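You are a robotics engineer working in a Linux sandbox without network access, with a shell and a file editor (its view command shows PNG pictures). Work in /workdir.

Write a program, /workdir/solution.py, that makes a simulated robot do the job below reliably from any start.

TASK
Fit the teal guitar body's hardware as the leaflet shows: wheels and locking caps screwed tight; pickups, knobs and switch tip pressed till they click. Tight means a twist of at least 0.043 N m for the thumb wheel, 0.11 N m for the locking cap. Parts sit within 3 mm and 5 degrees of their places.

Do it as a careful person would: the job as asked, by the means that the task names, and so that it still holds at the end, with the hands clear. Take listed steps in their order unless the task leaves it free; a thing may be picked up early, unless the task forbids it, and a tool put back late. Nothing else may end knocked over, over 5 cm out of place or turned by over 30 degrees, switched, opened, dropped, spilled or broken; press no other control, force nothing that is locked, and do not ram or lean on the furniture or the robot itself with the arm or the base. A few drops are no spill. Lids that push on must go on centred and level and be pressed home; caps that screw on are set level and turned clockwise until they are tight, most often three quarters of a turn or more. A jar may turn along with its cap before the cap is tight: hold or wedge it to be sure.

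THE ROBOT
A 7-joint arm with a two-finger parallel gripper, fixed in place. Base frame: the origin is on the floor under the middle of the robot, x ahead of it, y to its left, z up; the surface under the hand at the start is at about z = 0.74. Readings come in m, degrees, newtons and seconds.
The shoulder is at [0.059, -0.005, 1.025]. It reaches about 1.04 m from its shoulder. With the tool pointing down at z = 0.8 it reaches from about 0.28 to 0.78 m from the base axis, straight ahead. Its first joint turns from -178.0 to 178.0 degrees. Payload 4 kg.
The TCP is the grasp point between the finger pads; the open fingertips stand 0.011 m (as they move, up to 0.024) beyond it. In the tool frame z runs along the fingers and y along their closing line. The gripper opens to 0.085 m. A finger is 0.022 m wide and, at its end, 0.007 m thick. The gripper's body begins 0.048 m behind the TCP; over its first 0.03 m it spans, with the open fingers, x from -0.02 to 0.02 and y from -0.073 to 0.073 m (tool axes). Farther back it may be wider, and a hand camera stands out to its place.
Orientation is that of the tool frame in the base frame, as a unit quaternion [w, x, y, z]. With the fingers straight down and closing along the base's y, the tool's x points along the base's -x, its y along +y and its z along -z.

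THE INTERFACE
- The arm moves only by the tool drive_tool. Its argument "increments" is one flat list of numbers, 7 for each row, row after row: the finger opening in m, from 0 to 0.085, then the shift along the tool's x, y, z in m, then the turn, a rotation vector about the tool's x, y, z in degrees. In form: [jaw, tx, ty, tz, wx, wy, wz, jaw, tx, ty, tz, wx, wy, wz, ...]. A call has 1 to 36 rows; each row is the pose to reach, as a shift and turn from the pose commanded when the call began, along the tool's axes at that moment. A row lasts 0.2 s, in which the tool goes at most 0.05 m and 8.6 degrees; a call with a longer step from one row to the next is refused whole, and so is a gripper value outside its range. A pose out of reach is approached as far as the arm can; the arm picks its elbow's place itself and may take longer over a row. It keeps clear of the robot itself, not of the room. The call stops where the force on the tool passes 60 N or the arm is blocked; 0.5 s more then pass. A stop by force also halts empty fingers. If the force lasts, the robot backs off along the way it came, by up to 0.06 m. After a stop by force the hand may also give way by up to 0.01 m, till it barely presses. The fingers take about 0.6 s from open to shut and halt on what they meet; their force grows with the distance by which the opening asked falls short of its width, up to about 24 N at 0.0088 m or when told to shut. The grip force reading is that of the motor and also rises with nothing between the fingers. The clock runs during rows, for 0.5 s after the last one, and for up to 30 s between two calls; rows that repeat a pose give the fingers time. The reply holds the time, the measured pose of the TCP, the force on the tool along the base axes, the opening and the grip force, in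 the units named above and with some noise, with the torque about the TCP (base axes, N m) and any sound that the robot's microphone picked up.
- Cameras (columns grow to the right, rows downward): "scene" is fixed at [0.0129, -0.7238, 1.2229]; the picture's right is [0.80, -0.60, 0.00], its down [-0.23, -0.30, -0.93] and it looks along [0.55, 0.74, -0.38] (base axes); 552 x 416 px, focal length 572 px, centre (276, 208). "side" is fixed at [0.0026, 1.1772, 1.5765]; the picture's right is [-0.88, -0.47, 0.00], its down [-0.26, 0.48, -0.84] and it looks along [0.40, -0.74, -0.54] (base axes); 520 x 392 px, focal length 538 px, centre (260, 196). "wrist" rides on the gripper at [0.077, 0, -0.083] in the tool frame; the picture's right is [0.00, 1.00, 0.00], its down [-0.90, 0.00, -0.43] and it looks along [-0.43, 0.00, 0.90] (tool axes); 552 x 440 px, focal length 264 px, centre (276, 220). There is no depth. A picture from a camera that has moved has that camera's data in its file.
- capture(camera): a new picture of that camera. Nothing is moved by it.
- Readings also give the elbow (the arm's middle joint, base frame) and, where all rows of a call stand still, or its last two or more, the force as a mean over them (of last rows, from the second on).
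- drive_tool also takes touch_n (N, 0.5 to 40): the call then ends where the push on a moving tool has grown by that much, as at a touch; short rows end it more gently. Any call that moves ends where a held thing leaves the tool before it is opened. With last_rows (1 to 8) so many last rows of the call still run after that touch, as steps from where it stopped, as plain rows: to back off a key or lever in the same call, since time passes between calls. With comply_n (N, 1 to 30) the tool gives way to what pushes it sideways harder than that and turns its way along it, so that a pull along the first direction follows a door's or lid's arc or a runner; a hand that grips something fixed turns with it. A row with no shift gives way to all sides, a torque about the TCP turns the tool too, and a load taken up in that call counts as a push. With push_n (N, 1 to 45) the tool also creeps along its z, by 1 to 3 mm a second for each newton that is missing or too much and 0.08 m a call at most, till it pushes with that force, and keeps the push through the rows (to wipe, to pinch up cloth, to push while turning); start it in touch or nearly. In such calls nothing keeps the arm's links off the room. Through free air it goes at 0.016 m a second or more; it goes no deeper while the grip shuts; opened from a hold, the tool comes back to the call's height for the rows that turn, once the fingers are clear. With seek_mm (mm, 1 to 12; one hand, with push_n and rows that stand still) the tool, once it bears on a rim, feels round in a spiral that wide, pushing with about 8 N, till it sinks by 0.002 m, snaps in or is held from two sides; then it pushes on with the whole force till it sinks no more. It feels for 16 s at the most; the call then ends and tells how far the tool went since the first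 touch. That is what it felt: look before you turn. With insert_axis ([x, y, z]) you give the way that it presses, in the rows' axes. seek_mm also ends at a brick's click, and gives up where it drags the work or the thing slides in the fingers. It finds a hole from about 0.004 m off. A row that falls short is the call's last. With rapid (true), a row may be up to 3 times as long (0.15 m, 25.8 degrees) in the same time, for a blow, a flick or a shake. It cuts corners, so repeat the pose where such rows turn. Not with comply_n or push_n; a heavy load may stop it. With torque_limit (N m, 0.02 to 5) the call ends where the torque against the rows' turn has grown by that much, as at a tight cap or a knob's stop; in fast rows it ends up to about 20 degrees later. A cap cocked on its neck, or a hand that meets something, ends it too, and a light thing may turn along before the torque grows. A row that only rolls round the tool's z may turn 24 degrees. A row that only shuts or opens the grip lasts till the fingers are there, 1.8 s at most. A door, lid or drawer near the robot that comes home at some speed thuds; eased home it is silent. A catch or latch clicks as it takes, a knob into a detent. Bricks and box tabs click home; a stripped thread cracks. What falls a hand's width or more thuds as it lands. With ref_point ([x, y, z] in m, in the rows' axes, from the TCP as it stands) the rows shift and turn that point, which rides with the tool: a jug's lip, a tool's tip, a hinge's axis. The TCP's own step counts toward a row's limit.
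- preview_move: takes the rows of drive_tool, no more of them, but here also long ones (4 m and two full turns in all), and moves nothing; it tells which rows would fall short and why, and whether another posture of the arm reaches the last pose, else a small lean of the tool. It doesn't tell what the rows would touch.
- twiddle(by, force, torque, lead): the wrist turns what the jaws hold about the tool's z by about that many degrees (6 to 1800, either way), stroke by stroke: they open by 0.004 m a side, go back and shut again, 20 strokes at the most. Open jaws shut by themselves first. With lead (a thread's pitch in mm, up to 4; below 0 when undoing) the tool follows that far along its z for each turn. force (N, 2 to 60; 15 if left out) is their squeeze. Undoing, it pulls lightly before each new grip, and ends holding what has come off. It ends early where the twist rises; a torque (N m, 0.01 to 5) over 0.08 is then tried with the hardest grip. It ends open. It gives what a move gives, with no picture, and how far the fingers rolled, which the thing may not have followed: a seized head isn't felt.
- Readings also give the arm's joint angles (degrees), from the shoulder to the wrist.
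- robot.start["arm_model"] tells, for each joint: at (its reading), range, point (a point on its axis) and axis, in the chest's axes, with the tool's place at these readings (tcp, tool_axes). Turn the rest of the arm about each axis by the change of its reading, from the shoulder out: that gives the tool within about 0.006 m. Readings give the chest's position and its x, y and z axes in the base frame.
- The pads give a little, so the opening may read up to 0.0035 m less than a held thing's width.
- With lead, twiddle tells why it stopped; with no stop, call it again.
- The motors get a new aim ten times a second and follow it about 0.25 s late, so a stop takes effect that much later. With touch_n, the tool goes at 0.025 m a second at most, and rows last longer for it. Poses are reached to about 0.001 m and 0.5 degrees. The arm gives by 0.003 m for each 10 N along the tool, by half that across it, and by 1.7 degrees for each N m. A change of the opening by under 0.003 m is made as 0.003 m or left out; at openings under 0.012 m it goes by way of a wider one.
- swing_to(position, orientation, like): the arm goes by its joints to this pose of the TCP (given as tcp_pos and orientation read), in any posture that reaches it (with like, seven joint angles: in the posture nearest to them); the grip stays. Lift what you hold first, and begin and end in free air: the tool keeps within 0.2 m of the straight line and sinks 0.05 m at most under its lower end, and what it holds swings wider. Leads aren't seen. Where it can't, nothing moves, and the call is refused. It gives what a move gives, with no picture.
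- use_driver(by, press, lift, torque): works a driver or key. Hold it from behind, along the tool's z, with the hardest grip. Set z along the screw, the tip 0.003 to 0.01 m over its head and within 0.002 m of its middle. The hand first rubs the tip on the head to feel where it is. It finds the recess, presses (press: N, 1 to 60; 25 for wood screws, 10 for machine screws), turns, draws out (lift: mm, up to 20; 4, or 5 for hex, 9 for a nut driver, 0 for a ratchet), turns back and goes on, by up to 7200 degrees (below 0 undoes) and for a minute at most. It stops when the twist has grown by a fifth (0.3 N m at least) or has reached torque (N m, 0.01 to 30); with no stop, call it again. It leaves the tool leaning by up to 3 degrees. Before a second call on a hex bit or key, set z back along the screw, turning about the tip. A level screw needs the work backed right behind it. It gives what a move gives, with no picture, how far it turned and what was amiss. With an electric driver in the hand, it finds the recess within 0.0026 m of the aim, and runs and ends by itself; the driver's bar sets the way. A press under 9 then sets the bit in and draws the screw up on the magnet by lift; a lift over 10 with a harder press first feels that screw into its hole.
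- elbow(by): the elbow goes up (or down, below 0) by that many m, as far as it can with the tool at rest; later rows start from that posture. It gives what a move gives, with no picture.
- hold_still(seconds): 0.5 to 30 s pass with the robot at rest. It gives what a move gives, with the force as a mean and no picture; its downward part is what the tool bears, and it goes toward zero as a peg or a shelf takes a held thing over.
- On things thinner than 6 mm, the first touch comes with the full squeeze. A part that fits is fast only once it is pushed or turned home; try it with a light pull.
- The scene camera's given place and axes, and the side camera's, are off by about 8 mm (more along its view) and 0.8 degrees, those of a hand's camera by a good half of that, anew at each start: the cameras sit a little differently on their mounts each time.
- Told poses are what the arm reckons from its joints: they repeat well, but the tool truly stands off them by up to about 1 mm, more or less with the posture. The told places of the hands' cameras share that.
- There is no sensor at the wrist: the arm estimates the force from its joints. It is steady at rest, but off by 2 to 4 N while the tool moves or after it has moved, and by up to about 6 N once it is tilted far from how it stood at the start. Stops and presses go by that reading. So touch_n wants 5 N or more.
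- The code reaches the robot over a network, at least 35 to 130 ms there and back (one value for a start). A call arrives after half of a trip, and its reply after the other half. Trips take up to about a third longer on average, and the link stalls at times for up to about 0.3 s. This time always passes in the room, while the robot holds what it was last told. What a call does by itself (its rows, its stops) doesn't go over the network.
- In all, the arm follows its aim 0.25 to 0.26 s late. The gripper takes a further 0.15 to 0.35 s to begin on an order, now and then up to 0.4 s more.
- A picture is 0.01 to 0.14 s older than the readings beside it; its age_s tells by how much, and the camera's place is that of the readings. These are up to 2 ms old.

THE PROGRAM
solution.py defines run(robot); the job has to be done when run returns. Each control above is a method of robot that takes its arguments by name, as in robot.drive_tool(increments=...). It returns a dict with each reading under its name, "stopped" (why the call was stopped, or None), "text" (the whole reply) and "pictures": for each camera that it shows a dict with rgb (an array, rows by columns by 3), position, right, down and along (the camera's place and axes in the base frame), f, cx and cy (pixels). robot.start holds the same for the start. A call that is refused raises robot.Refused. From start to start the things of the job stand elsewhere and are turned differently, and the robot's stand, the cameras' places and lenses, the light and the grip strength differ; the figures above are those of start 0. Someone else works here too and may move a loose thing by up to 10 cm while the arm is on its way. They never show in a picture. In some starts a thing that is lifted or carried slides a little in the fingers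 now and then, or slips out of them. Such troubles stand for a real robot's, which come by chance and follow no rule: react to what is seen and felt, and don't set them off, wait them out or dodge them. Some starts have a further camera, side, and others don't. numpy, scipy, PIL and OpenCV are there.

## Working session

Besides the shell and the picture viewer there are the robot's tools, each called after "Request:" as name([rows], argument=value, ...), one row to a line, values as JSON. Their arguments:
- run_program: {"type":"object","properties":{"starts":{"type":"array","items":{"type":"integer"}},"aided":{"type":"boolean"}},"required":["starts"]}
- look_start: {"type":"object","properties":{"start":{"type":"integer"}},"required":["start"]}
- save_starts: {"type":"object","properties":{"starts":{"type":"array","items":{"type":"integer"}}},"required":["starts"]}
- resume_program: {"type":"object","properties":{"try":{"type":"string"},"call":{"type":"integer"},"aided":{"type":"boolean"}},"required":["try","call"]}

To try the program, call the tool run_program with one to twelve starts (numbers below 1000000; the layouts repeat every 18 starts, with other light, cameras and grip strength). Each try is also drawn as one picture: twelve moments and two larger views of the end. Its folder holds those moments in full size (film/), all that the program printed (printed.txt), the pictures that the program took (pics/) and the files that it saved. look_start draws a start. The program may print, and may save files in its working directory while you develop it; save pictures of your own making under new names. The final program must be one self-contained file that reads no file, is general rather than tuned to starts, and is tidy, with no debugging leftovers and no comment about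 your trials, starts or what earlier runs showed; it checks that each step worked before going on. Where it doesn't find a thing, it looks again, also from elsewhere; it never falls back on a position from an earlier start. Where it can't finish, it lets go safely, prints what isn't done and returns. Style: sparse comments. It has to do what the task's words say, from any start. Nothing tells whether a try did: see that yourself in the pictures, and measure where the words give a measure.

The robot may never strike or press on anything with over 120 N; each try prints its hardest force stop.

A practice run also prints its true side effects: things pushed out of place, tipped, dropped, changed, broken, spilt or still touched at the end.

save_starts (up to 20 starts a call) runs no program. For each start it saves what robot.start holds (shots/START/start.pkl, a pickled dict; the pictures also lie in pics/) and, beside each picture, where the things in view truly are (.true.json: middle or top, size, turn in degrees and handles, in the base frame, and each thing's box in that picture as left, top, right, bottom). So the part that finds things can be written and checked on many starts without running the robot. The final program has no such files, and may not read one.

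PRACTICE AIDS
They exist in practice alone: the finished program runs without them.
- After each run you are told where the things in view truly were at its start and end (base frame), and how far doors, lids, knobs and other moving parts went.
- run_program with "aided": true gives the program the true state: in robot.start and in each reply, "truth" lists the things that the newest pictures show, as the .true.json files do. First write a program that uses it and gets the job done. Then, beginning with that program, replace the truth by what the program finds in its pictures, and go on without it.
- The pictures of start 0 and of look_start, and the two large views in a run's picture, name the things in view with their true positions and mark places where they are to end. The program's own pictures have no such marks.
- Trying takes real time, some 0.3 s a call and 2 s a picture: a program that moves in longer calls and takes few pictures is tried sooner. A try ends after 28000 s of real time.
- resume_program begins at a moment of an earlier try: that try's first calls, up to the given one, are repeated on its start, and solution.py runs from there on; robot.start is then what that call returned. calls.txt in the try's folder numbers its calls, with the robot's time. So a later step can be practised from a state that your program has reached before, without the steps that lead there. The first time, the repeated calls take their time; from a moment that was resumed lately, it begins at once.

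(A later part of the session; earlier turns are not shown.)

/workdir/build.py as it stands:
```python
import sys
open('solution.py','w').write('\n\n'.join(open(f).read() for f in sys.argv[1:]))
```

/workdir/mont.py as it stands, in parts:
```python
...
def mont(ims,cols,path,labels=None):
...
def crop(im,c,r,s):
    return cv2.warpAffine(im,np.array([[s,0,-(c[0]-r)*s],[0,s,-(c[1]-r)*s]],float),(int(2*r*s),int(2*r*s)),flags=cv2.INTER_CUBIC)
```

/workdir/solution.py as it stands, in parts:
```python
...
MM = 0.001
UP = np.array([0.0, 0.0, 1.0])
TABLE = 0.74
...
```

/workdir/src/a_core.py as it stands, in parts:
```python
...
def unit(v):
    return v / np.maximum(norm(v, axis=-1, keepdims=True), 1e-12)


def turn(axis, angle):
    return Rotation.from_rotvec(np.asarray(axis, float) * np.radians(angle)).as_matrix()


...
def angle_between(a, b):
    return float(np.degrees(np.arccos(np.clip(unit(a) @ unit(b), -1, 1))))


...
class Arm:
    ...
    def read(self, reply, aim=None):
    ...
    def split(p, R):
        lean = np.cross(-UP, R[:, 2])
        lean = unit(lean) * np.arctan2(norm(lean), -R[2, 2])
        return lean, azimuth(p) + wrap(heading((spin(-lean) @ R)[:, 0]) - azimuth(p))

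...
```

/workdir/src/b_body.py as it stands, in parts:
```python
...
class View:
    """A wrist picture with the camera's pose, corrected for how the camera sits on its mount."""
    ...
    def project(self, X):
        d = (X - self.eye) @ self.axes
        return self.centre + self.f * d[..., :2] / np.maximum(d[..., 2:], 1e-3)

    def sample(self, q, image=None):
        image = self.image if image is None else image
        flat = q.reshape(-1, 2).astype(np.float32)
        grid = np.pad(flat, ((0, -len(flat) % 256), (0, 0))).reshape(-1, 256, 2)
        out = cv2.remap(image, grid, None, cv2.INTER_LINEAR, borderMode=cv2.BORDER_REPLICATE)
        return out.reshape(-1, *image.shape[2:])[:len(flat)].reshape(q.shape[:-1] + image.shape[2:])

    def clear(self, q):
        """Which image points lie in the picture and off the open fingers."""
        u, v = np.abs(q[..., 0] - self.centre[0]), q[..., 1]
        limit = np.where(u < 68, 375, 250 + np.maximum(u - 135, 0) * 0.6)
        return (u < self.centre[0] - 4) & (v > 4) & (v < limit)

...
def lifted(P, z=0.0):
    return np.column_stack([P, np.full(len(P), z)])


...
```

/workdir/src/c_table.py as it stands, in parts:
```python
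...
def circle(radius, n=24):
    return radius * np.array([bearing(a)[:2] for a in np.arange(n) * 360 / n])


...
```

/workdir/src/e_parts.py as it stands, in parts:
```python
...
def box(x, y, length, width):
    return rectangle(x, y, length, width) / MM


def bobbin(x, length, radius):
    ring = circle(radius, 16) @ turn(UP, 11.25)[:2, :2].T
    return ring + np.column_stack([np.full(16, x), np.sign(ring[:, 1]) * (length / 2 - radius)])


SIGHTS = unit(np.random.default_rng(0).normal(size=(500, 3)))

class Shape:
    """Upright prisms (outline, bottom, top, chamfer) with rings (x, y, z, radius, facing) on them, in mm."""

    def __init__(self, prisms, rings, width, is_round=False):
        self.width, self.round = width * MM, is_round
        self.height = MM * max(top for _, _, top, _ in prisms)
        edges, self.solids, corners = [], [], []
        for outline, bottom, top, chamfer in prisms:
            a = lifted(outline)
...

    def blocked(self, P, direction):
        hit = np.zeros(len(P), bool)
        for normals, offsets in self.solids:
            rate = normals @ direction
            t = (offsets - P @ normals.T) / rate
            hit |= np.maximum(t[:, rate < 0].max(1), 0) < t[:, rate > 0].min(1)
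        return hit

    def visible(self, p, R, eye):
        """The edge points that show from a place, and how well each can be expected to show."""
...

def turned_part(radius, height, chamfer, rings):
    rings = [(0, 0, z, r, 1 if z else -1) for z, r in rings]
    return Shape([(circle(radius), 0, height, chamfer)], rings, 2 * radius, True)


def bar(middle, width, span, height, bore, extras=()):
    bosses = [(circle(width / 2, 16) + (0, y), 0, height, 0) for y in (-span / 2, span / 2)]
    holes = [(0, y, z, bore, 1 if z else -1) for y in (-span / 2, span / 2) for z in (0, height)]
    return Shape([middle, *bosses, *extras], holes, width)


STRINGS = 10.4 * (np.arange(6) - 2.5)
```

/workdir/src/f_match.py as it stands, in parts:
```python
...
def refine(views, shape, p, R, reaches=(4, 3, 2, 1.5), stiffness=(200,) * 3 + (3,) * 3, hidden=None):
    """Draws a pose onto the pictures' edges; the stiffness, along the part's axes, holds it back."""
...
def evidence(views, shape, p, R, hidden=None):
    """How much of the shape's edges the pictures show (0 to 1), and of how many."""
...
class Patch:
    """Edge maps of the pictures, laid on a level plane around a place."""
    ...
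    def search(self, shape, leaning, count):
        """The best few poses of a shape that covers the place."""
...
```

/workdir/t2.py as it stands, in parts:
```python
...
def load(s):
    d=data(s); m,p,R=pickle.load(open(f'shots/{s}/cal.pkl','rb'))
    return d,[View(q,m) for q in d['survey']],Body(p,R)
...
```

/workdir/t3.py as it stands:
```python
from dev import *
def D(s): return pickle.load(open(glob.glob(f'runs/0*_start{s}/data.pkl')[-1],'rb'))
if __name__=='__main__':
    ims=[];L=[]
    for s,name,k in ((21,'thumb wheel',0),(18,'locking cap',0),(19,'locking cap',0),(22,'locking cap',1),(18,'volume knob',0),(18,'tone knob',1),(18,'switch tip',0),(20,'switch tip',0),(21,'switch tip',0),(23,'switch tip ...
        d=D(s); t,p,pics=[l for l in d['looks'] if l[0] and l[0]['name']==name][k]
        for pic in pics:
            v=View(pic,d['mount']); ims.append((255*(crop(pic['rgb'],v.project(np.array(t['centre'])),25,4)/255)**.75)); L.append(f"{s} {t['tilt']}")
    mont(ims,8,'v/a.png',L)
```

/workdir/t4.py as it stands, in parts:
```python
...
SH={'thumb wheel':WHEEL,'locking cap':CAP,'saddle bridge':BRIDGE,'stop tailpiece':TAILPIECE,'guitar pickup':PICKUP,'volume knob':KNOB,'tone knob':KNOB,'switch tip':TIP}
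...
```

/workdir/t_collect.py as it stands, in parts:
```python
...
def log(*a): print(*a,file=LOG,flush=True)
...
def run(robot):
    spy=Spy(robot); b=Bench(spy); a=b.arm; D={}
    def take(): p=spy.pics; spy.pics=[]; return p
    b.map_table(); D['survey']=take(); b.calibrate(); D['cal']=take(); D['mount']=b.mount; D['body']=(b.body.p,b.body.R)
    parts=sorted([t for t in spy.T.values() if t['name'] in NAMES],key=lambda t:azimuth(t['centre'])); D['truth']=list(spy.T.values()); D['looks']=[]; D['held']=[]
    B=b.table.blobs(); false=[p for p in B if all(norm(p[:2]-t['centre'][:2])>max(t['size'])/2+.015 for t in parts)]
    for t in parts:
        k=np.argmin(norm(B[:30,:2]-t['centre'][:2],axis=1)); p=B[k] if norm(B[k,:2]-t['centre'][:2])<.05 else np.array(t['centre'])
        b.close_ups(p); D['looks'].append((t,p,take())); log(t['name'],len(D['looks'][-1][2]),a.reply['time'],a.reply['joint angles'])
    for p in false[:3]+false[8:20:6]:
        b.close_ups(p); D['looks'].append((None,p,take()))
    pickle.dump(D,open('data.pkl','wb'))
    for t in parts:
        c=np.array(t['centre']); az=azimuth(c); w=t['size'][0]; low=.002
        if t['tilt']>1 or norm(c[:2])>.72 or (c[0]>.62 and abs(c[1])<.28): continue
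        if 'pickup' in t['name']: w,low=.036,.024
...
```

```bash
cd /workdir && cat >> src/e_parts.py <<'EOF'
WHEEL = turned_part(10.3, 8, 0.1, [(0, 2.5), (8, 2.5)])
CAP = turned_part(8.8, 14, 0.8, [(0, 3.3)])
KNOB = turned_part(12.3, 14, 0.75, [(0, 3.3), (14.4, 7)])
TIP = turned_part(5.9, 17, 0.8, [(0, 2.3)])
BRIDGE = bar((box(0, 0, 13.8, 64.5), 0, 8.6, 0.3), 13.7, 74, 8.9, 2.6,
             [(box(0, y, 5.5, 8.1), 8.6, 12.7, 0) for y in STRINGS])
TAILPIECE = bar((box(0, 0, 16.5, 68), 0, 12, 1.3), 17.6, 82, 11.8, 3.2)
PICKUP = Shape([(box(0, 0, 37, 69), 0, 19, 0), (box(0, 0, 44, 88), 19, 21.5, 0),
                (bobbin(-9, 68, 8.8), 21.5, 30.2, 0), (bobbin(9, 68, 8.8), 21.5, 30.2, 0)],
               [(x, y, 30.3, 2.2, 1) for x in (-9, 9) for y in STRINGS], 35.7)
EOF
cat > t_collect2.py <<'EOF'
EOF
python3 - <<'EOF'
s=open('t_collect.py').read()
a=s.index("    for t in parts:\n        c=np.array")
open('t_collect2.py','w').write(s[:a])
EOF
cat > t6.py <<'EOF'
from t4 import *
cv2.setNumThreads(1)
SHAPES=dict(wheel=WHEEL,cap=CAP,knob=KNOB,tip=TIP,bridge=BRIDGE,tail=TAILPIECE,pickup=PICKUP)
for s in map(int,sys.argv[1:]):
    d=D(s); out=[]
    for i,(t,p0,pics) in enumerate(d['looks']):
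        if len(pics)<2: continue
        vs=[View(q,d['mount']) for q in pics]; P=Patch(vs,p0,TABLE if p0[2]<.78 else .782); res=[]
        for n,sh in SHAPES.items():
            for lean in (0,1):
                for h in P.search(sh,lean,3):
                    p,R=refine(vs,sh,*h); res.append((n,lean,p,R,*evidence(vs,sh,p,R)))
        out.append((i,res))
    pickle.dump(out,open(f'hyp{s}.pkl','wb'))
EOF
export OMP_NUM_THREADS=1 OPENBLAS_NUM_THREADS=1; (python3 t6.py 18 19 20 > o1.txt 2>&1 &); (python3 t6.py 21 22 23 > o2.txt 2>&1 &); python3 build.py src/*.py t_collect2.py; sleep 1
```

```text
(no output)
```

Request:
run_program(starts=[28,30,31,34], aided=true)

```text
start 28: the program ran to its end; ended at 317 s after 282 calls; force stops 0; side effects: none; picture: runs/010_start28/film.png
truly, at the start (base frame, m): guitar body middle [0.593, -0.07, 0.773], turned -90.0 degrees; saddle bridge middle [0.492, 0.244, 0.755], turned 81.0 degrees; stop tailpiece middle [0.512, -0.359, 0.755], turned -67.0 degrees; thumb wheel middle [0.78, 0.069, 0.744], turned -116.0 degrees; locking cap middle [0.589, -0.331, 0.756], turned 150.0 degrees; thumb wheel middle [0.618, 0.263, 0.753], turned -141.0 degrees; locking cap middle [0.726, -0.384, 0.756], turned 88.0 degrees; guitar pickup middle [0.658, -0.341, 0.764], turned -90.0 degrees; guitar pickup middle [0.611, 0.416, 0.755], turned -126.0 degrees; volume knob middle [0.585, -0.459, 0.752], turned 175.0 degrees; volume knob middle [0.52, -0.526, 0.747], turned 112.0 degrees; tone knob middle [0.492, 0.367, 0.747], turned -175.0 degrees; tone knob middle [0.539, 0.337, 0.747], turned 163.0 degrees; switch tip middle [0.589, -0.384, 0.755], turned -154.0 degrees; beige hardware board middle [0.592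, 0.232, 0.744], turned -95.0 degrees
truly, at the end (base frame, m): guitar body middle [0.593, -0.07, 0.773], turned -90.0 degrees; saddle bridge middle [0.492, 0.244, 0.755], turned 81.0 degrees; stop tailpiece middle [0.512, -0.359, 0.755], turned -67.0 degrees; thumb wheel middle [0.78, 0.069, 0.744], turned -116.0 degrees; locking cap middle [0.589, -0.331, 0.756], turned 150.0 degrees; thumb wheel middle [0.618, 0.263, 0.753], turned -141.0 degrees; locking cap middle [0.726, -0.384, 0.756], turned 88.0 degrees; guitar pickup middle [0.658, -0.341, 0.764], turned -90.0 degrees; guitar pickup middle [0.611, 0.416, 0.755], turned -126.0 degrees; volume knob middle [0.585, -0.459, 0.752], turned 175.0 degrees; volume knob middle [0.52, -0.526, 0.747], turned 112.0 degrees; tone knob middle [0.492, 0.367, 0.747], turned -175.0 degrees; tone knob middle [0.539, 0.337, 0.747], turned 163.0 degrees; switch tip middle [0.589, -0.384, 0.755], turned -154.0 degrees; beige hardware board middle [0.592, 0.232, 0.744], turned -95.0 degrees; brown hardware board middle [0.593, -0.375, 0.744], turned -90.0 degrees

start 30: the program ran to its end; ended at 334 s after 289 calls; force stops 0; side effects: none; picture: runs/010_start30/film.png
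truly, at the start (base frame, m): guitar body middle [0.643, 0.03, 0.773], turned -90.0 degrees; saddle bridge middle [0.573, 0.274, 0.754], turned -72.0 degrees; stop tailpiece middle [0.573, -0.241, 0.755], turned -90.0 degrees; thumb wheel middle [0.572, 0.332, 0.753], turned 118.0 degrees; locking cap middle [0.683, -0.315, 0.756], turned -90.0 degrees; thumb wheel middle [0.654, 0.33, 0.753], turned 76.0 degrees; locking cap middle [0.651, -0.395, 0.747], turned 84.0 degrees; guitar pickup middle [0.719, -0.24, 0.764], turned 56.0 degrees; guitar pickup middle [0.718, 0.5, 0.755], turned 131.0 degrees; volume knob middle [0.513, -0.368, 0.747], turned -24.0 degrees; volume knob middle [0.595, -0.418, 0.747], turned 8.0 degrees; tone knob middle [0.616, 0.425, 0.752], turned -36.0 degrees; tone knob middle [0.564, 0.474, 0.747], turned -9.0 degrees; switch tip middle [0.648, -0.231, 0.755], turned -11.0 degrees; brown hardware board middle [0.643, -0.275, 0.744], turned -90.0 degrees; green mini plug middle [0.744, -0.382, 0.754], turned -90.0 degrees
truly, at the end (base frame, m): guitar body middle [0.643, 0.03, 0.773], turned -90.0 degrees; saddle bridge middle [0.573, 0.274, 0.754], turned -72.0 degrees; stop tailpiece middle [0.573, -0.241, 0.755], turned -90.0 degrees; thumb wheel middle [0.572, 0.332, 0.753], turned 118.0 degrees; locking cap middle [0.683, -0.315, 0.756], turned -90.0 degrees; thumb wheel middle [0.654, 0.33, 0.753], turned 76.0 degrees; locking cap middle [0.651, -0.395, 0.747], turned 84.0 degrees; guitar pickup middle [0.719, -0.24, 0.764], turned 56.0 degrees; guitar pickup middle [0.718, 0.5, 0.755], turned 131.0 degrees; volume knob middle [0.513, -0.368, 0.747], turned -24.0 degrees; volume knob middle [0.595, -0.418, 0.747], turned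 8.0 degrees; tone knob middle [0.616, 0.425, 0.752], turned -36.0 degrees; tone knob middle [0.564, 0.474, 0.747], turned -9.0 degrees; switch tip middle [0.648, -0.231, 0.755], turned -11.0 degrees; brown hardware board middle [0.643, -0.275, 0.744], turned -90.0 degrees; green synth cable middle [0.855, -0.4, 0.751]

start 31: the program ran to its end; ended at 333 s after 294 calls; force stops 0; side effects: none; picture: runs/010_start31/film.png
truly, at the start (base frame, m): guitar body middle [0.593, 0.03, 0.773], turned -90.0 degrees; saddle bridge middle [0.448, 0.43, 0.747], turned 85.0 degrees; stop tailpiece middle [0.523, -0.19, 0.749], turned -92.0 degrees; thumb wheel middle [0.596, 0.496, 0.744], turned 15.0 degrees; locking cap middle [0.642, -0.29, 0.756], turned -106.0 degrees; thumb wheel middle [0.629, 0.394, 0.753], turned 28.0 degrees; locking cap middle [0.468, -0.323, 0.756], turned 149.0 degrees; guitar pickup middle [0.795, -0.245, 0.755], turned 104.0 degrees; guitar pickup middle [0.528, 0.31, 0.764], turned 180.0 degrees; volume knob middle [0.584, -0.439, 0.747], turned -174.0 degrees; volume knob middle [0.489, -0.384, 0.747], turned 130.0 degrees; tone knob middle [0.56, 0.398, 0.756], turned -74.0 degrees; tone knob middle [0.495, 0.459, 0.747], turned 83.0 degrees; switch tip middle [0.625, -0.251, 0.755], turned -50.0 degrees; brown hardware board middle [0.593, -0.275, 0.744], turned -90.0 degrees
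truly, at the end (base frame, m): guitar body middle [0.593, 0.03, 0.773], turned -90.0 degrees; saddle bridge middle [0.448, 0.43, 0.747], turned 85.0 degrees; stop tailpiece middle [0.523, -0.19, 0.749], turned -92.0 degrees; thumb wheel middle [0.596, 0.496, 0.744], turned 15.0 degrees; locking cap middle [0.642, -0.29, 0.756], turned -106.0 degrees; thumb wheel middle [0.629, 0.394, 0.753], turned 28.0 degrees; locking cap middle [0.468, -0.323, 0.756], turned 149.0 degrees; guitar pickup middle [0.795, -0.245, 0.755], turned 104.0 degrees; guitar pickup middle [0.528, 0.31, 0.764], turned 180.0 degrees; volume knob middle [0.584, -0.439, 0.747], turned -174.0 degrees; volume knob middle [0.489, -0.384, 0.747], turned 130.0 degrees; tone knob middle [0.56, 0.398, 0.756], turned -74.0 degrees; tone knob middle [0.495, 0.459, 0.747], turned 83.0 degrees; switch tip middle [0.625, -0.251, 0.755], turned -50.0 degrees; brown hardware board middle [0.593, -0.275, 0.744], turned -90.0 degrees; green mini plug middle [0.694, -0.382, 0.754], turned -90.0 degrees

start 34: the program ran to its end; ended at 301 s after 270 calls; force stops 0; side effects: none; picture: runs/010_start34/film.png
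truly, at the start (base frame, m): guitar body middle [0.601, 0.12, 0.773], turned -90.0 degrees; saddle bridge middle [0.488, 0.445, 0.755], turned 93.0 degrees; stop tailpiece middle [0.523, -0.141, 0.755], turned -90.0 degrees; thumb wheel middle [0.44, 0.362, 0.744], turned -18.0 degrees; locking cap middle [0.628, -0.19, 0.756], turned -116.0 degrees; thumb wheel middle [0.615, 0.399, 0.753], turned -13.0 degrees; locking cap middle [0.525, -0.317, 0.747], turned 121.0 degrees; guitar pickup middle [0.658, -0.141, 0.764], turned -90.0 degrees; guitar pickup middle [0.602, 0.601, 0.755], turned 83.0 degrees; volume knob middle [0.798, -0.127, 0.747], turned -10.0 degrees; volume knob middle [0.427, -0.179, 0.747], turned -107.0 degrees; tone knob middle [0.563, 0.481, 0.756], turned -92.0 degrees; tone knob middle [0.485, 0.523, 0.752], turned 145.0 degrees; switch tip middle [0.564, -0.196, 0.755], turned 135.0 degrees; beige hardware board middle [0.599, 0.439, 0.744], turned -92.0 degrees
truly, at the end (base frame, m): guitar body middle [0.601, 0.12, 0.773], turned -90.0 degrees; saddle bridge middle [0.488, 0.445, 0.755], turned 93.0 degrees; stop tailpiece middle [0.523, -0.141, 0.755], turned -90.0 degrees; thumb wheel middle [0.44, 0.362, 0.744], turned -18.0 degrees; locking cap middle [0.628, -0.19, 0.756], turned -116.0 degrees; thumb wheel middle [0.615, 0.399, 0.753], turned -13.0 degrees; locking cap middle [0.525, -0.317, 0.747], turned 121.0 degrees; guitar pickup middle [0.658, -0.141, 0.764], turned -90.0 degrees; guitar pickup middle [0.602, 0.601, 0.755], turned 83.0 degrees; volume knob middle [0.798, -0.127, 0.747], turned -10.0 degrees; volume knob middle [0.427, -0.179, 0.747], turned -107.0 degrees; tone knob middle [0.563, 0.481, 0.756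], turned -92.0 degrees; tone knob middle [0.485, 0.523, 0.752], turned 145.0 degrees; switch tip middle [0.564, -0.196, 0.755], turned 135.0 degrees; guitar leaflet middle [0.937, 0.246, 0.873], turned -97.0 degrees; brown hardware board middle [0.593, -0.175, 0.744], turned -90.0 degrees
```

```bash
cd /workdir && export OMP_NUM_THREADS=1 OPENBLAS_NUM_THREADS=1; cat o1.txt o2.txt; ls hyp*; python3 - <<'EOF'
from t4 import *
ims=[]
for s,name in ((31,'stop tailpiece'),(31,'saddle bridge')):
    d=D(s); t,p,pics=[l for l in d['looks'] if l[0] and l[0]['name']==name][0]
    for pic in pics:
        v=View(pic,d['mount']); ims.append((255*(crop(pic['rgb'],v.project(np.array(t['centre'])),80,2.5)/255)**.65)[40:-40])
mont(ims,4,'v/a.png')
EOF
time (python3 t6.py 28 30 & python3 t6.py 31 34; wait)
```

```text
hyp18.pkl
hyp19.pkl
hyp21.pkl
hyp22.pkl
real	3m5.683s
user	5m32.217s
sys	0m0.480s
```

View /workdir/v/a.png

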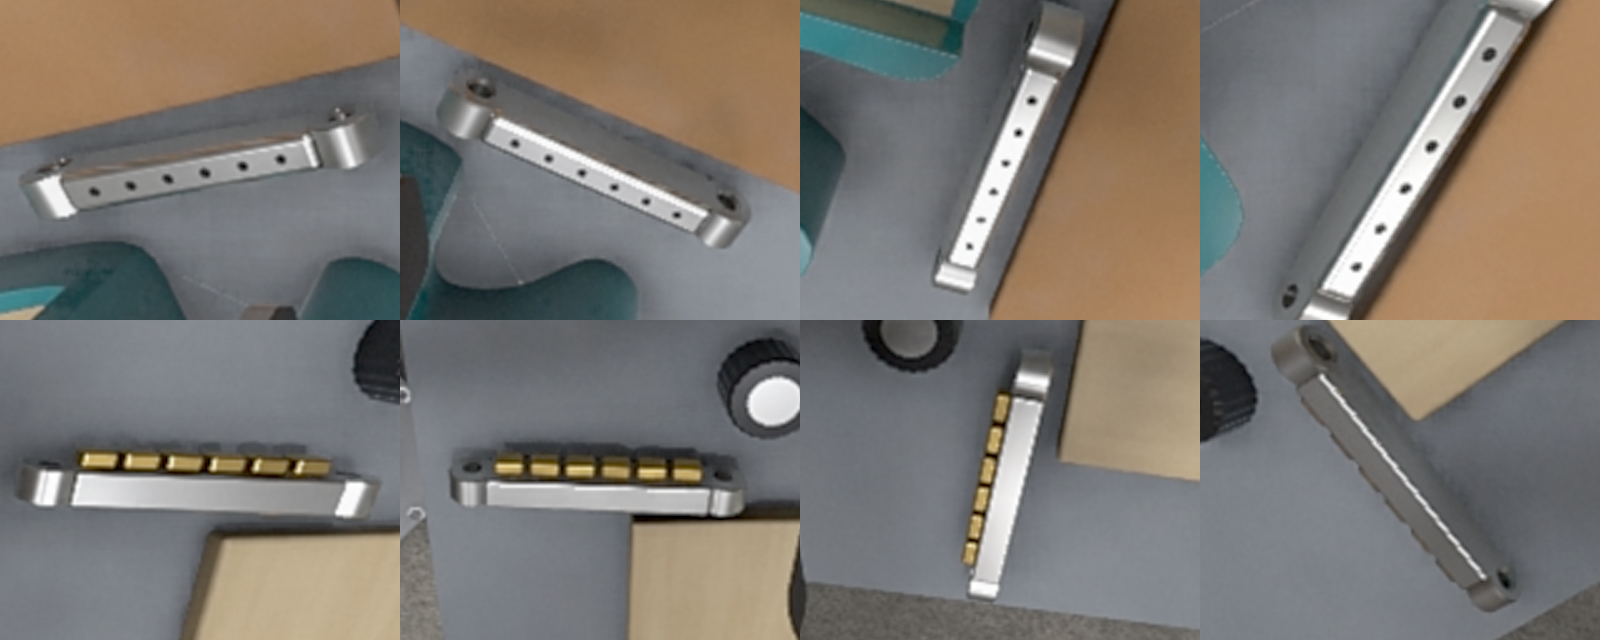

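```bash
cd /workdir && cat > t7.py <<'EOF'
from t4 import *
import collections
SHAPES=dict(wheel=WHEEL,cap=CAP,knob=KNOB,tip=TIP,bridge=BRIDGE,tail=TAILPIECE,pickup=PICKUP)
def colour(views,shape,p,R):
    out=[]
    for v in views:
        k,w=shape.visible(p,R,v.eye); k=k[(k<shape.rims)&~shape.smooth[k]]; eye=unit((v.eye-p)@R)
        P=np.vstack([(shape.P[k]-.002*O[k])[(N[k]@eye>.3)&(N[k]@R[2]>.5)] for N,O in ((shape.A,shape.B),(shape.B,shape.A))])
        q=v.project(P@R.T+p); c=v.sample(q[v.clear(q)]) if v.clear(q).any() else np.zeros((0,3))
        q=v.project(p+lifted(circle(shape.reach+.015))); around=np.median(v.sample(q).max(1))
        if len(c): out.append(np.median(np.column_stack([np.log((c[:,0]+3)/(c[:,2]+3)),np.log((c[:,0]+3)/(c[:,1]+3)),c.max(1)/around]),0))
    return np.median(out,0) if out else np.zeros(3)
good=collections.defaultdict(list); bad=collections.defaultdict(list)
for f in sorted(glob.glob('hyp*.pkl')):
    s=int(f[3:-4]); d=D(s); parts=[t for t in d['truth'] if t['name'] in SH]
    for i,res in pickle.load(open(f,'rb')):
        t,p0,pics=d['looks'][i]; vs=[View(q,d['mount']) for q in pics]; T=[]
        for n,lean,p,R,e,tot in res:
            sh=SHAPES[n]; tilt=angle_between(R[:,2],UP)
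            if n in('wheel','tail'): tilt=min(tilt,180-tilt)
            near=[u for u in parts if SH[u['name']] is sh and norm(p-u['centre'])<.006]
            if near and t and near[0]['name']==t['name'] and norm(np.array(near[0]['centre'])-t['centre'])<.001: T.append(((e-.25)*tot,e,tilt,p,R))
            elif not near and e>.4: bad[n].append((round(e,2),s,t and t['name'].split()[-1],round(tilt),round((p[2]+(sh.hull@R[2]).min()-TABLE)*1e3),colour(vs,sh,p,R).round(2).tolist()))
        if t:
            if not T: print('MISS',s,t); continue
            _,e,tilt,p,R=max(T,key=lambda h:h[0]); c=colour(vs,SH[t['name']],p,R); tt=min(t['tilt'],180-t['tilt']) if 'tail' in t['name'] else t['tilt']
            nm=t['name']+(' cream' if 'pickup' in t['name'] and c[2]>.9 else '')
            good[nm].append((e,tilt-tt,*c,norm(p-t['centre'])*1e3))
            if abs(tilt-tt)>4 or e<.55: print('odd',s,t['name'],round(e,2),round(tilt),t['tilt'])
for n,g in good.items(): g=np.array(g); print(n,len(g),'min',g.min(0).round(2),'max',g.max(0).round(2))
for n,b in bad.items():
    seen=set(); o=[]
    for x in sorted(b,key=lambda x:-x[0]):
        if x[2] not in seen: seen.add(x[2]); o.append(x)
    print(n,o[:5])
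EOF
python3 t7.py | sed 's/np.float64//g'
```

```text
odd 18 guitar pickup 0.29 176 0
odd 19 guitar pickup 0.27 17 0
odd 21 guitar pickup 0.38 0 0
odd 22 switch tip 0.66 180 0
odd 22 guitar pickup 0.34 174 15
odd 23 stop tailpiece 0.64 4 0
odd 23 guitar pickup 0.35 17 0
odd 28 guitar pickup 0.34 1 0
odd 30 guitar pickup 0.39 156 0
odd 31 stop tailpiece 0.43 4 90
odd 34 guitar pickup 0.43 0 0
volume knob 20 min [0.75 0.13 0.9  0.15 1.35 0.56] max [0.92 1.68 1.66 0.39 1.98 1.71]
locking cap 20 min [ 0.66  0.11 -0.   -0.    0.82  0.35] max [0.9  1.52 0.17 0.06 1.95 2.47]
switch tip 10 min [ 0.66 -1.03  0.11  0.    1.3   0.58] max [8.3000e-01 1.7977e+02 3.8000e-01 1.2000e-01 1.6500e+00 2.2400e+00]
stop tailpiece 10 min [  0.43 -85.77  -0.     0.     0.73   0.7 ] max [0.7  4.5  0.16 0.06 1.71 3.18]
guitar pickup cream 10 min [0.27 0.13 0.12 0.   1.48 0.48] max [7.7000e-01 1.7622e+02 3.7000e-01 1.1000e-01 1.8400e+00 5.9200e+00]
saddle bridge 10 min [ 0.71 -0.9   0.02  0.01  0.66  0.58] max [0.82 2.67 0.53 0.16 1.69 1.73]
thumb wheel 20 min [0.81 0.2  0.82 0.04 0.83 0.47] max [0.93 2.17 1.25 0.31 2.03 2.05]
tone knob 20 min [ 0.72  0.15 -0.03 -0.    0.1   0.44] max [0.88 1.26 0.24 0.11 0.31 2.21]
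guitar pickup 10 min [ 0.34 -0.53 -0.05 -0.    0.28  0.2 ] max [8.3000e-01 1.5926e+02 1.5000e-01 8.0000e-02 5.1000e-01 3.7100e+00]
wheel [((0.83), 18, 'bridge', 73, 5, [0.36000001430511475, 0.10999999940395355, 1.25]), ((0.61), 20, 'pickup', 83, 4, [0.10999999940395355, 0.029999999329447746, 0.5699999928474426]), ((0.55), 30, None, 67, -1, [0.05000000074505806, 0.019999999552965164, 1.5]), ((0.48), 19, 'knob', 20, 1, [0.11999999731779099, 0.05000000074505806, 0.4099999964237213]), ((0.47), 20, 'tailpiece', 12, 9, [0.05000000074505806, 0.009999999776482582, 1.1699999570846558])]
cap [((0.77), 20, 'tailpiece', 179, 7, [0.029999999329447746, 0.0, 1.190000057220459]), ((0.57), 20, 'knob', 17, 9, [0.07000000029802322, 0.019999999552965164, 0.949999988079071]), ((0.57), 30, None, 73, -6, [0.05000000074505806, 0.019999999552965164, 1.440000057220459]), ((0.56), 20, 'pickup', 14, 16, [0.10999999940395355, 0.029999999329447746, 0.8700000047683716]), ((0.54), 18, 'bridge', 97, -7, [0.07000000029802322, 0.029999999329447746, 1.3700000047683716])]
tip [((0.69), 20, 'pickup', 74, 15, [0.10999999940395355, 0.029999999329447746, 0.9300000071525574]), ((0.66), 18, 'bridge', 12, -2, [0.49000000953674316, 0.12999999523162842, 1.2100000381469727]), ((0.56), 20, 'tailpiece', 86, 9, [0.05000000074505806, 0.0, 1.190000057220459]), ((0.56), 23, 'knob', 54, 3, [0.3700000047683716, 0.10999999940395355, 1.8700000047683716]), ((0.56), 30, None, 97, -7, [0.05000000074505806, 0.019999999552965164, 1.5])]
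bridge [((0.56), 19, 'tailpiece', 175, 7, [0.10999999940395355, 0.03999999910593033, 1.2699999809265137]), ((0.53), 20, 'knob', 2, 0, [0.1599999964237213, 0.03999999910593033, 1.2599999904632568]), ((0.49), 19, 'bridge', 96, 4, [0.20999999344348907, 0.07999999821186066, 1.2300000190734863]), ((0.49), 19, None, 80, -1, [0.25999999046325684, 0.07999999821186066, 0.9300000071525574]), ((0.48), 28, 'wheel', 99, 3, [0.15000000596046448, 0.03999999910593033, 1.1799999475479126])]
knob [((0.66), 18, 'bridge', 77, -13, [0.07999999821186066, 0.029999999329447746, 1.0800000429153442]), ((0.52), 19, 'pickup', 52, 5, [0.07999999821186066, 0.029999999329447746, 0.6700000166893005]), ((0.52), 30, None, 67, -5, [0.05999999865889549, 0.019999999552965164, 1.4700000286102295]), ((0.5), 19, 'tailpiece', 92, -3, [0.11999999731779099, 0.05000000074505806, 1.100000023841858]), ((0.5), 34, 'knob', 170, -3, [0.2800000011920929, 0.14000000059604645, 0.23000000417232513])]
tail [((0.63), 18, 'bridge', 71, -9, [0.09000000357627869, 0.029999999329447746, 1.0700000524520874]), ((0.6), 20, None, 85, 8, [0.15000000596046448, 0.029999999329447746, 1.559999942779541]), ((0.53), 21, 'wheel', 85, 0, [0.20999999344348907, 0.07000000029802322, 0.8999999761581421]), ((0.51), 20, 'pickup', 84, 2, [0.11999999731779099, 0.029999999329447746, 0.3400000035762787]), ((0.5), 31, 'knob', 85, -4, [0.019999999552965164, 0.009999999776482582, 1.0700000524520874])]
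pickup [((0.59), 34, 'pickup', 177, 8, [0.09000000357627869, 0.05000000074505806, 0.550000011920929]), ((0.53), 18, None, 0, 8, [0.28999999165534973, 0.07000000029802322, 1.6399999856948853])]
```

```bash
cd /workdir && python3 - <<'EOF'
s=open('src/e_parts.py').read()
a=s.index('class Shape:'); b=s.index('    def blocked')
s=s[:a]+'''def prism(outline, bottom, top, chamfer=0.0, axes=np.eye(3)):
    """A solid's edge points (place, tangent, the two faces' normals, 1 if only seen in silhouette)."""
    a = lifted(outline)
    b = np.roll(a, -1, 0)
    normals, edges = np.cross(unit(b - a), UP), []

    def steps(length):
        count = max(1, round(length / (3.5 if length < 20 else 7)))
        return (np.arange(count) + 0.5) / count

    for k, n in enumerate(normals):
        for t in steps(norm(b[k] - a[k])):
            for shift, face in ((bottom * UP, -UP), (top * UP - chamfer * n, UP)):
                edges.append((a[k] + t * (b[k] - a[k]) + shift, np.cross(UP, n), face, n, 0 * UP))
        for t in steps(top - bottom):
            smooth = n @ normals[k - 1] > 0.8
            edges.append((a[k] + (bottom + t * (top - bottom)) * UP, UP, normals[k - 1], n, smooth * UP))
    faces = np.vstack([normals, UP, -UP]) @ axes.T, np.r_[(a * normals).sum(1), top, -bottom]
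    return np.array(edges) @ axes.T, faces, np.vstack([a + bottom * UP, a + top * UP]) @ axes.T


def ring(centre, radius, facing):
    facing = np.array(facing, float)
    across = np.cross(facing, (0, 1, 0))
    spokes = circle(1, int(np.clip(3 * radius, 6, 16))) @ np.array([across, np.cross(facing, across)])
    return np.array([(centre + radius * n, np.cross(facing, n), facing, facing, 0 * UP) for n in spokes])


class Shape:
    """Prisms with rings marked on them, given in mm from the underside and kept in m from the middle."""

    def __init__(self, prisms, rings, width):
        edges, self.solids, corners = zip(*prisms)
        self.width, self.round = width * MM, len(prisms) == 1
        self.rims = sum(map(len, edges))
        P, self.T, self.A, self.B, smooth = np.moveaxis(np.vstack([*edges, *rings]), 1, 0)
        self.smooth = smooth.any(1)
        self.covered = np.array([self.blocked(P, d) & (not self.round) for d in SIGHTS])
        corners = MM * np.vstack(corners)
        self.height = corners[:, 2].max()
        self.P = MM * P - self.height / 2 * UP
        self.hull = corners[ConvexHull(corners).vertices] - self.height / 2 * UP
        self.reach = norm(self.hull, axis=1).max()

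'''+s[b:]
s=s.replace("t = (offsets - P @ normals.T) / rate","t = (offsets - 0.3 - P @ normals.T) / rate")
a=s.index('def turned_part')
s=s[:a]+'''def turned_part(radius, height, chamfer, rings):
    rings = [ring(z * UP, r, UP if z else -UP) for z, r in rings]
    return Shape([prism(circle(radius), 0, height, chamfer)], rings, 2 * radius)


def bar(prisms, rings, width, span, height, bore):
    for y in (-span / 2, span / 2):
        prisms = [*prisms, prism(circle(width / 2, 16) + (0, y), 0, height)]
        rings = [*rings, ring((0, y, 0), bore, -UP), ring((0, y, height), bore, UP)]
    return Shape(prisms, rings, width)


def beam(width, height, length, bevel):
    x, z = width / 2, height / 2
    half = np.array([(x - bevel, -z), (x, bevel - z), (x, z - bevel), (x - bevel, z)])
    return prism(np.vstack([half, -half]) + (0, z), -length / 2, length / 2, axes=turn([1, 0, 0], 90).round())


STRINGS = 10.4 * (np.arange(6) - 2.5)
WHEEL = turned_part(10.3, 8, 0.1, [(0, 2.5), (8, 2.5)])
CAP = turned_part(8.8, 14, 0.8, [(0, 3.3)])
KNOB = turned_part(12.3, 14, 0.75, [(0, 3.3), (14.4, 7)])
TIP = turned_part(5.9, 17, 0.8, [(0, 2.3)])
BRIDGE = bar([prism(box(0, 0, 13.8, 64.5), 0, 8.6, 0.3)] + [prism(box(0, y, 5.5, 8.1), 8.6, 12.7) for y in STRINGS],
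             [], 13.7, 74, 8.9, 2.6)
TAILPIECE = bar([beam(17.8, 12, 68, 2)], [ring((9 * x, y, 6), 1.2, (x, 0, 0)) for x in (-1, 1) for y in STRINGS],
                17.6, 82, 11.9, 3.2)
PICKUP = Shape([prism(box(0, 0, 37, 69), 0, 19), prism(box(0, 0, 44, 88), 19, 21.5),
                prism(bobbin(-9, 68, 8.8), 21.5, 30.2), prism(bobbin(9, 68, 8.8), 21.5, 30.2)],
               [ring((x, y, 30.3), 2.2, UP) for x in (-9, 9) for y in STRINGS], 35.7)
'''
open('src/e_parts.py','w').write(s)
EOF
cat > t8.py <<'EOF'
from t4 import *
for s in (18,19,21,22,23,28,30,31,34):
    d=D(s)
    for t,p0,pics in d['looks']:
        if t and ('pickup' in t['name'] or s==31 and 'tail' in t['name']):
            vs=[View(q,d['mount']) for q in pics]; sh=SH[t['name']]; c=np.array(t['centre']); P=Patch(vs,p0,TABLE); o=[]
            for lean in (0,1):
                for p,R in P.search(sh,lean,2):
                    q,S=refine(vs,sh,p,R); o.append(f"{norm(p-c)*1e3:.0f}/{angle_between(R[:,2],UP):.0f}>{norm(q-c)*1e3:.0f}/{angle_between(S[:,2],UP):.0f}:{evidence(vs,sh,q,S)[0]:.2f}")
            print(s,((p0-c)*1e3).round(),t['tilt'],len(vs),' '.join(o))
EOF
python3 t8.py
```

```text
18 [ 23.  31. -13.] 0 4 6/0>6/2:0.19 6/180>5/176:0.28 6/160>6/160:0.28 8/9>8/10:0.16
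18 [ -3.  -2. -10.] 11 4 3/0>0/10:0.69 2/180>3/176:0.30 1/9>0/10:0.71 10/171>10/171:0.49
19 [  6.  36. -13.] 0 4 7/0>7/2:0.27 7/180>7/177:0.38 6/160>7/162:0.29 7/9>7/8:0.24
19 [-9. -9. -9.] 8 4 6/0>4/3:0.49 7/180>7/179:0.37 4/9>1/8:0.74 8/171>9/171:0.51
21 [-35.  21.  -4.] 0 4 5/0>6/0:0.31 8/180>10/179:0.52 7/160>5/159:0.36 6/171>6/172:0.24
21 [-14. -11.  -4.] 0 4 2/0>0/1:0.64 5/180>4/177:0.34 7/171>8/171:0.34 5/9>4/8:0.40
22 [  2. -42.  -4.] 0 4 4/0>4/1:0.23 8/180>10/179:0.46 10/171>11/169:0.22 7/9>6/11:0.28
22 [-29. -25.  -9.] 15 4 3/0>3/3:0.25 4/180>4/179:0.33 6/20>6/21:0.25 3/171>3/172:0.31
23 [ 13. -27. -13.] 0 4 4/0>5/1:0.19 13/180>13/176:0.31 5/171>3/173:0.33 5/20>4/15:0.23
23 [ 19. -15.  -4.] 0 4 3/0>2/2:0.54 11/180>10/179:0.50 6/9>5/10:0.33 7/171>7/173:0.38
28 [-38.   9. -13.] 0 4 7/0>6/2:0.30 13/180>13/178:0.30 6/9>5/9:0.21 7/160>7/161:0.23
28 [ -3. -15.  -4.] 0 4 2/0>2/0:0.68 11/180>12/179:0.42 6/9>5/8:0.36 7/9>6/8:0.36
30 [-36.   2. -13.] 0 4 7/0>6/2:0.26 4/180>6/178:0.36 5/171>6/172:0.35 5/9>5/10:0.19
30 [ 19. -10.  -4.] 0 4 2/0>1/1:0.80 8/180>9/178:0.52 5/9>1/0:0.79 6/171>7/173:0.41
31 [-4. -9.  2.] 90 4 2/90>1/90:0.69 2/90>1/90:0.69 2/70>1/79:0.63 6/135>5/129:0.42
31 [  9. -23.  -4.] 0 4 3/0>0/0:0.76 8/180>10/179:0.50 7/160>4/159:0.37 7/160>7/167:0.38
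31 [-12. -18. -13.] 0 4 3/0>1/1:0.75 4/180>4/180:0.30 7/171>4/170:0.36 7/9>6/9:0.33
34 [-37.  13. -13.] 0 4 7/0>6/1:0.34 5/180>5/178:0.28 6/171>6/172:0.29 11/9>10/9:0.24
34 [ 6. 24. -4.] 0 4 3/0>1/1:0.81 8/180>9/177:0.58 6/9>2/3:0.74 7/160>8/170:0.61
```

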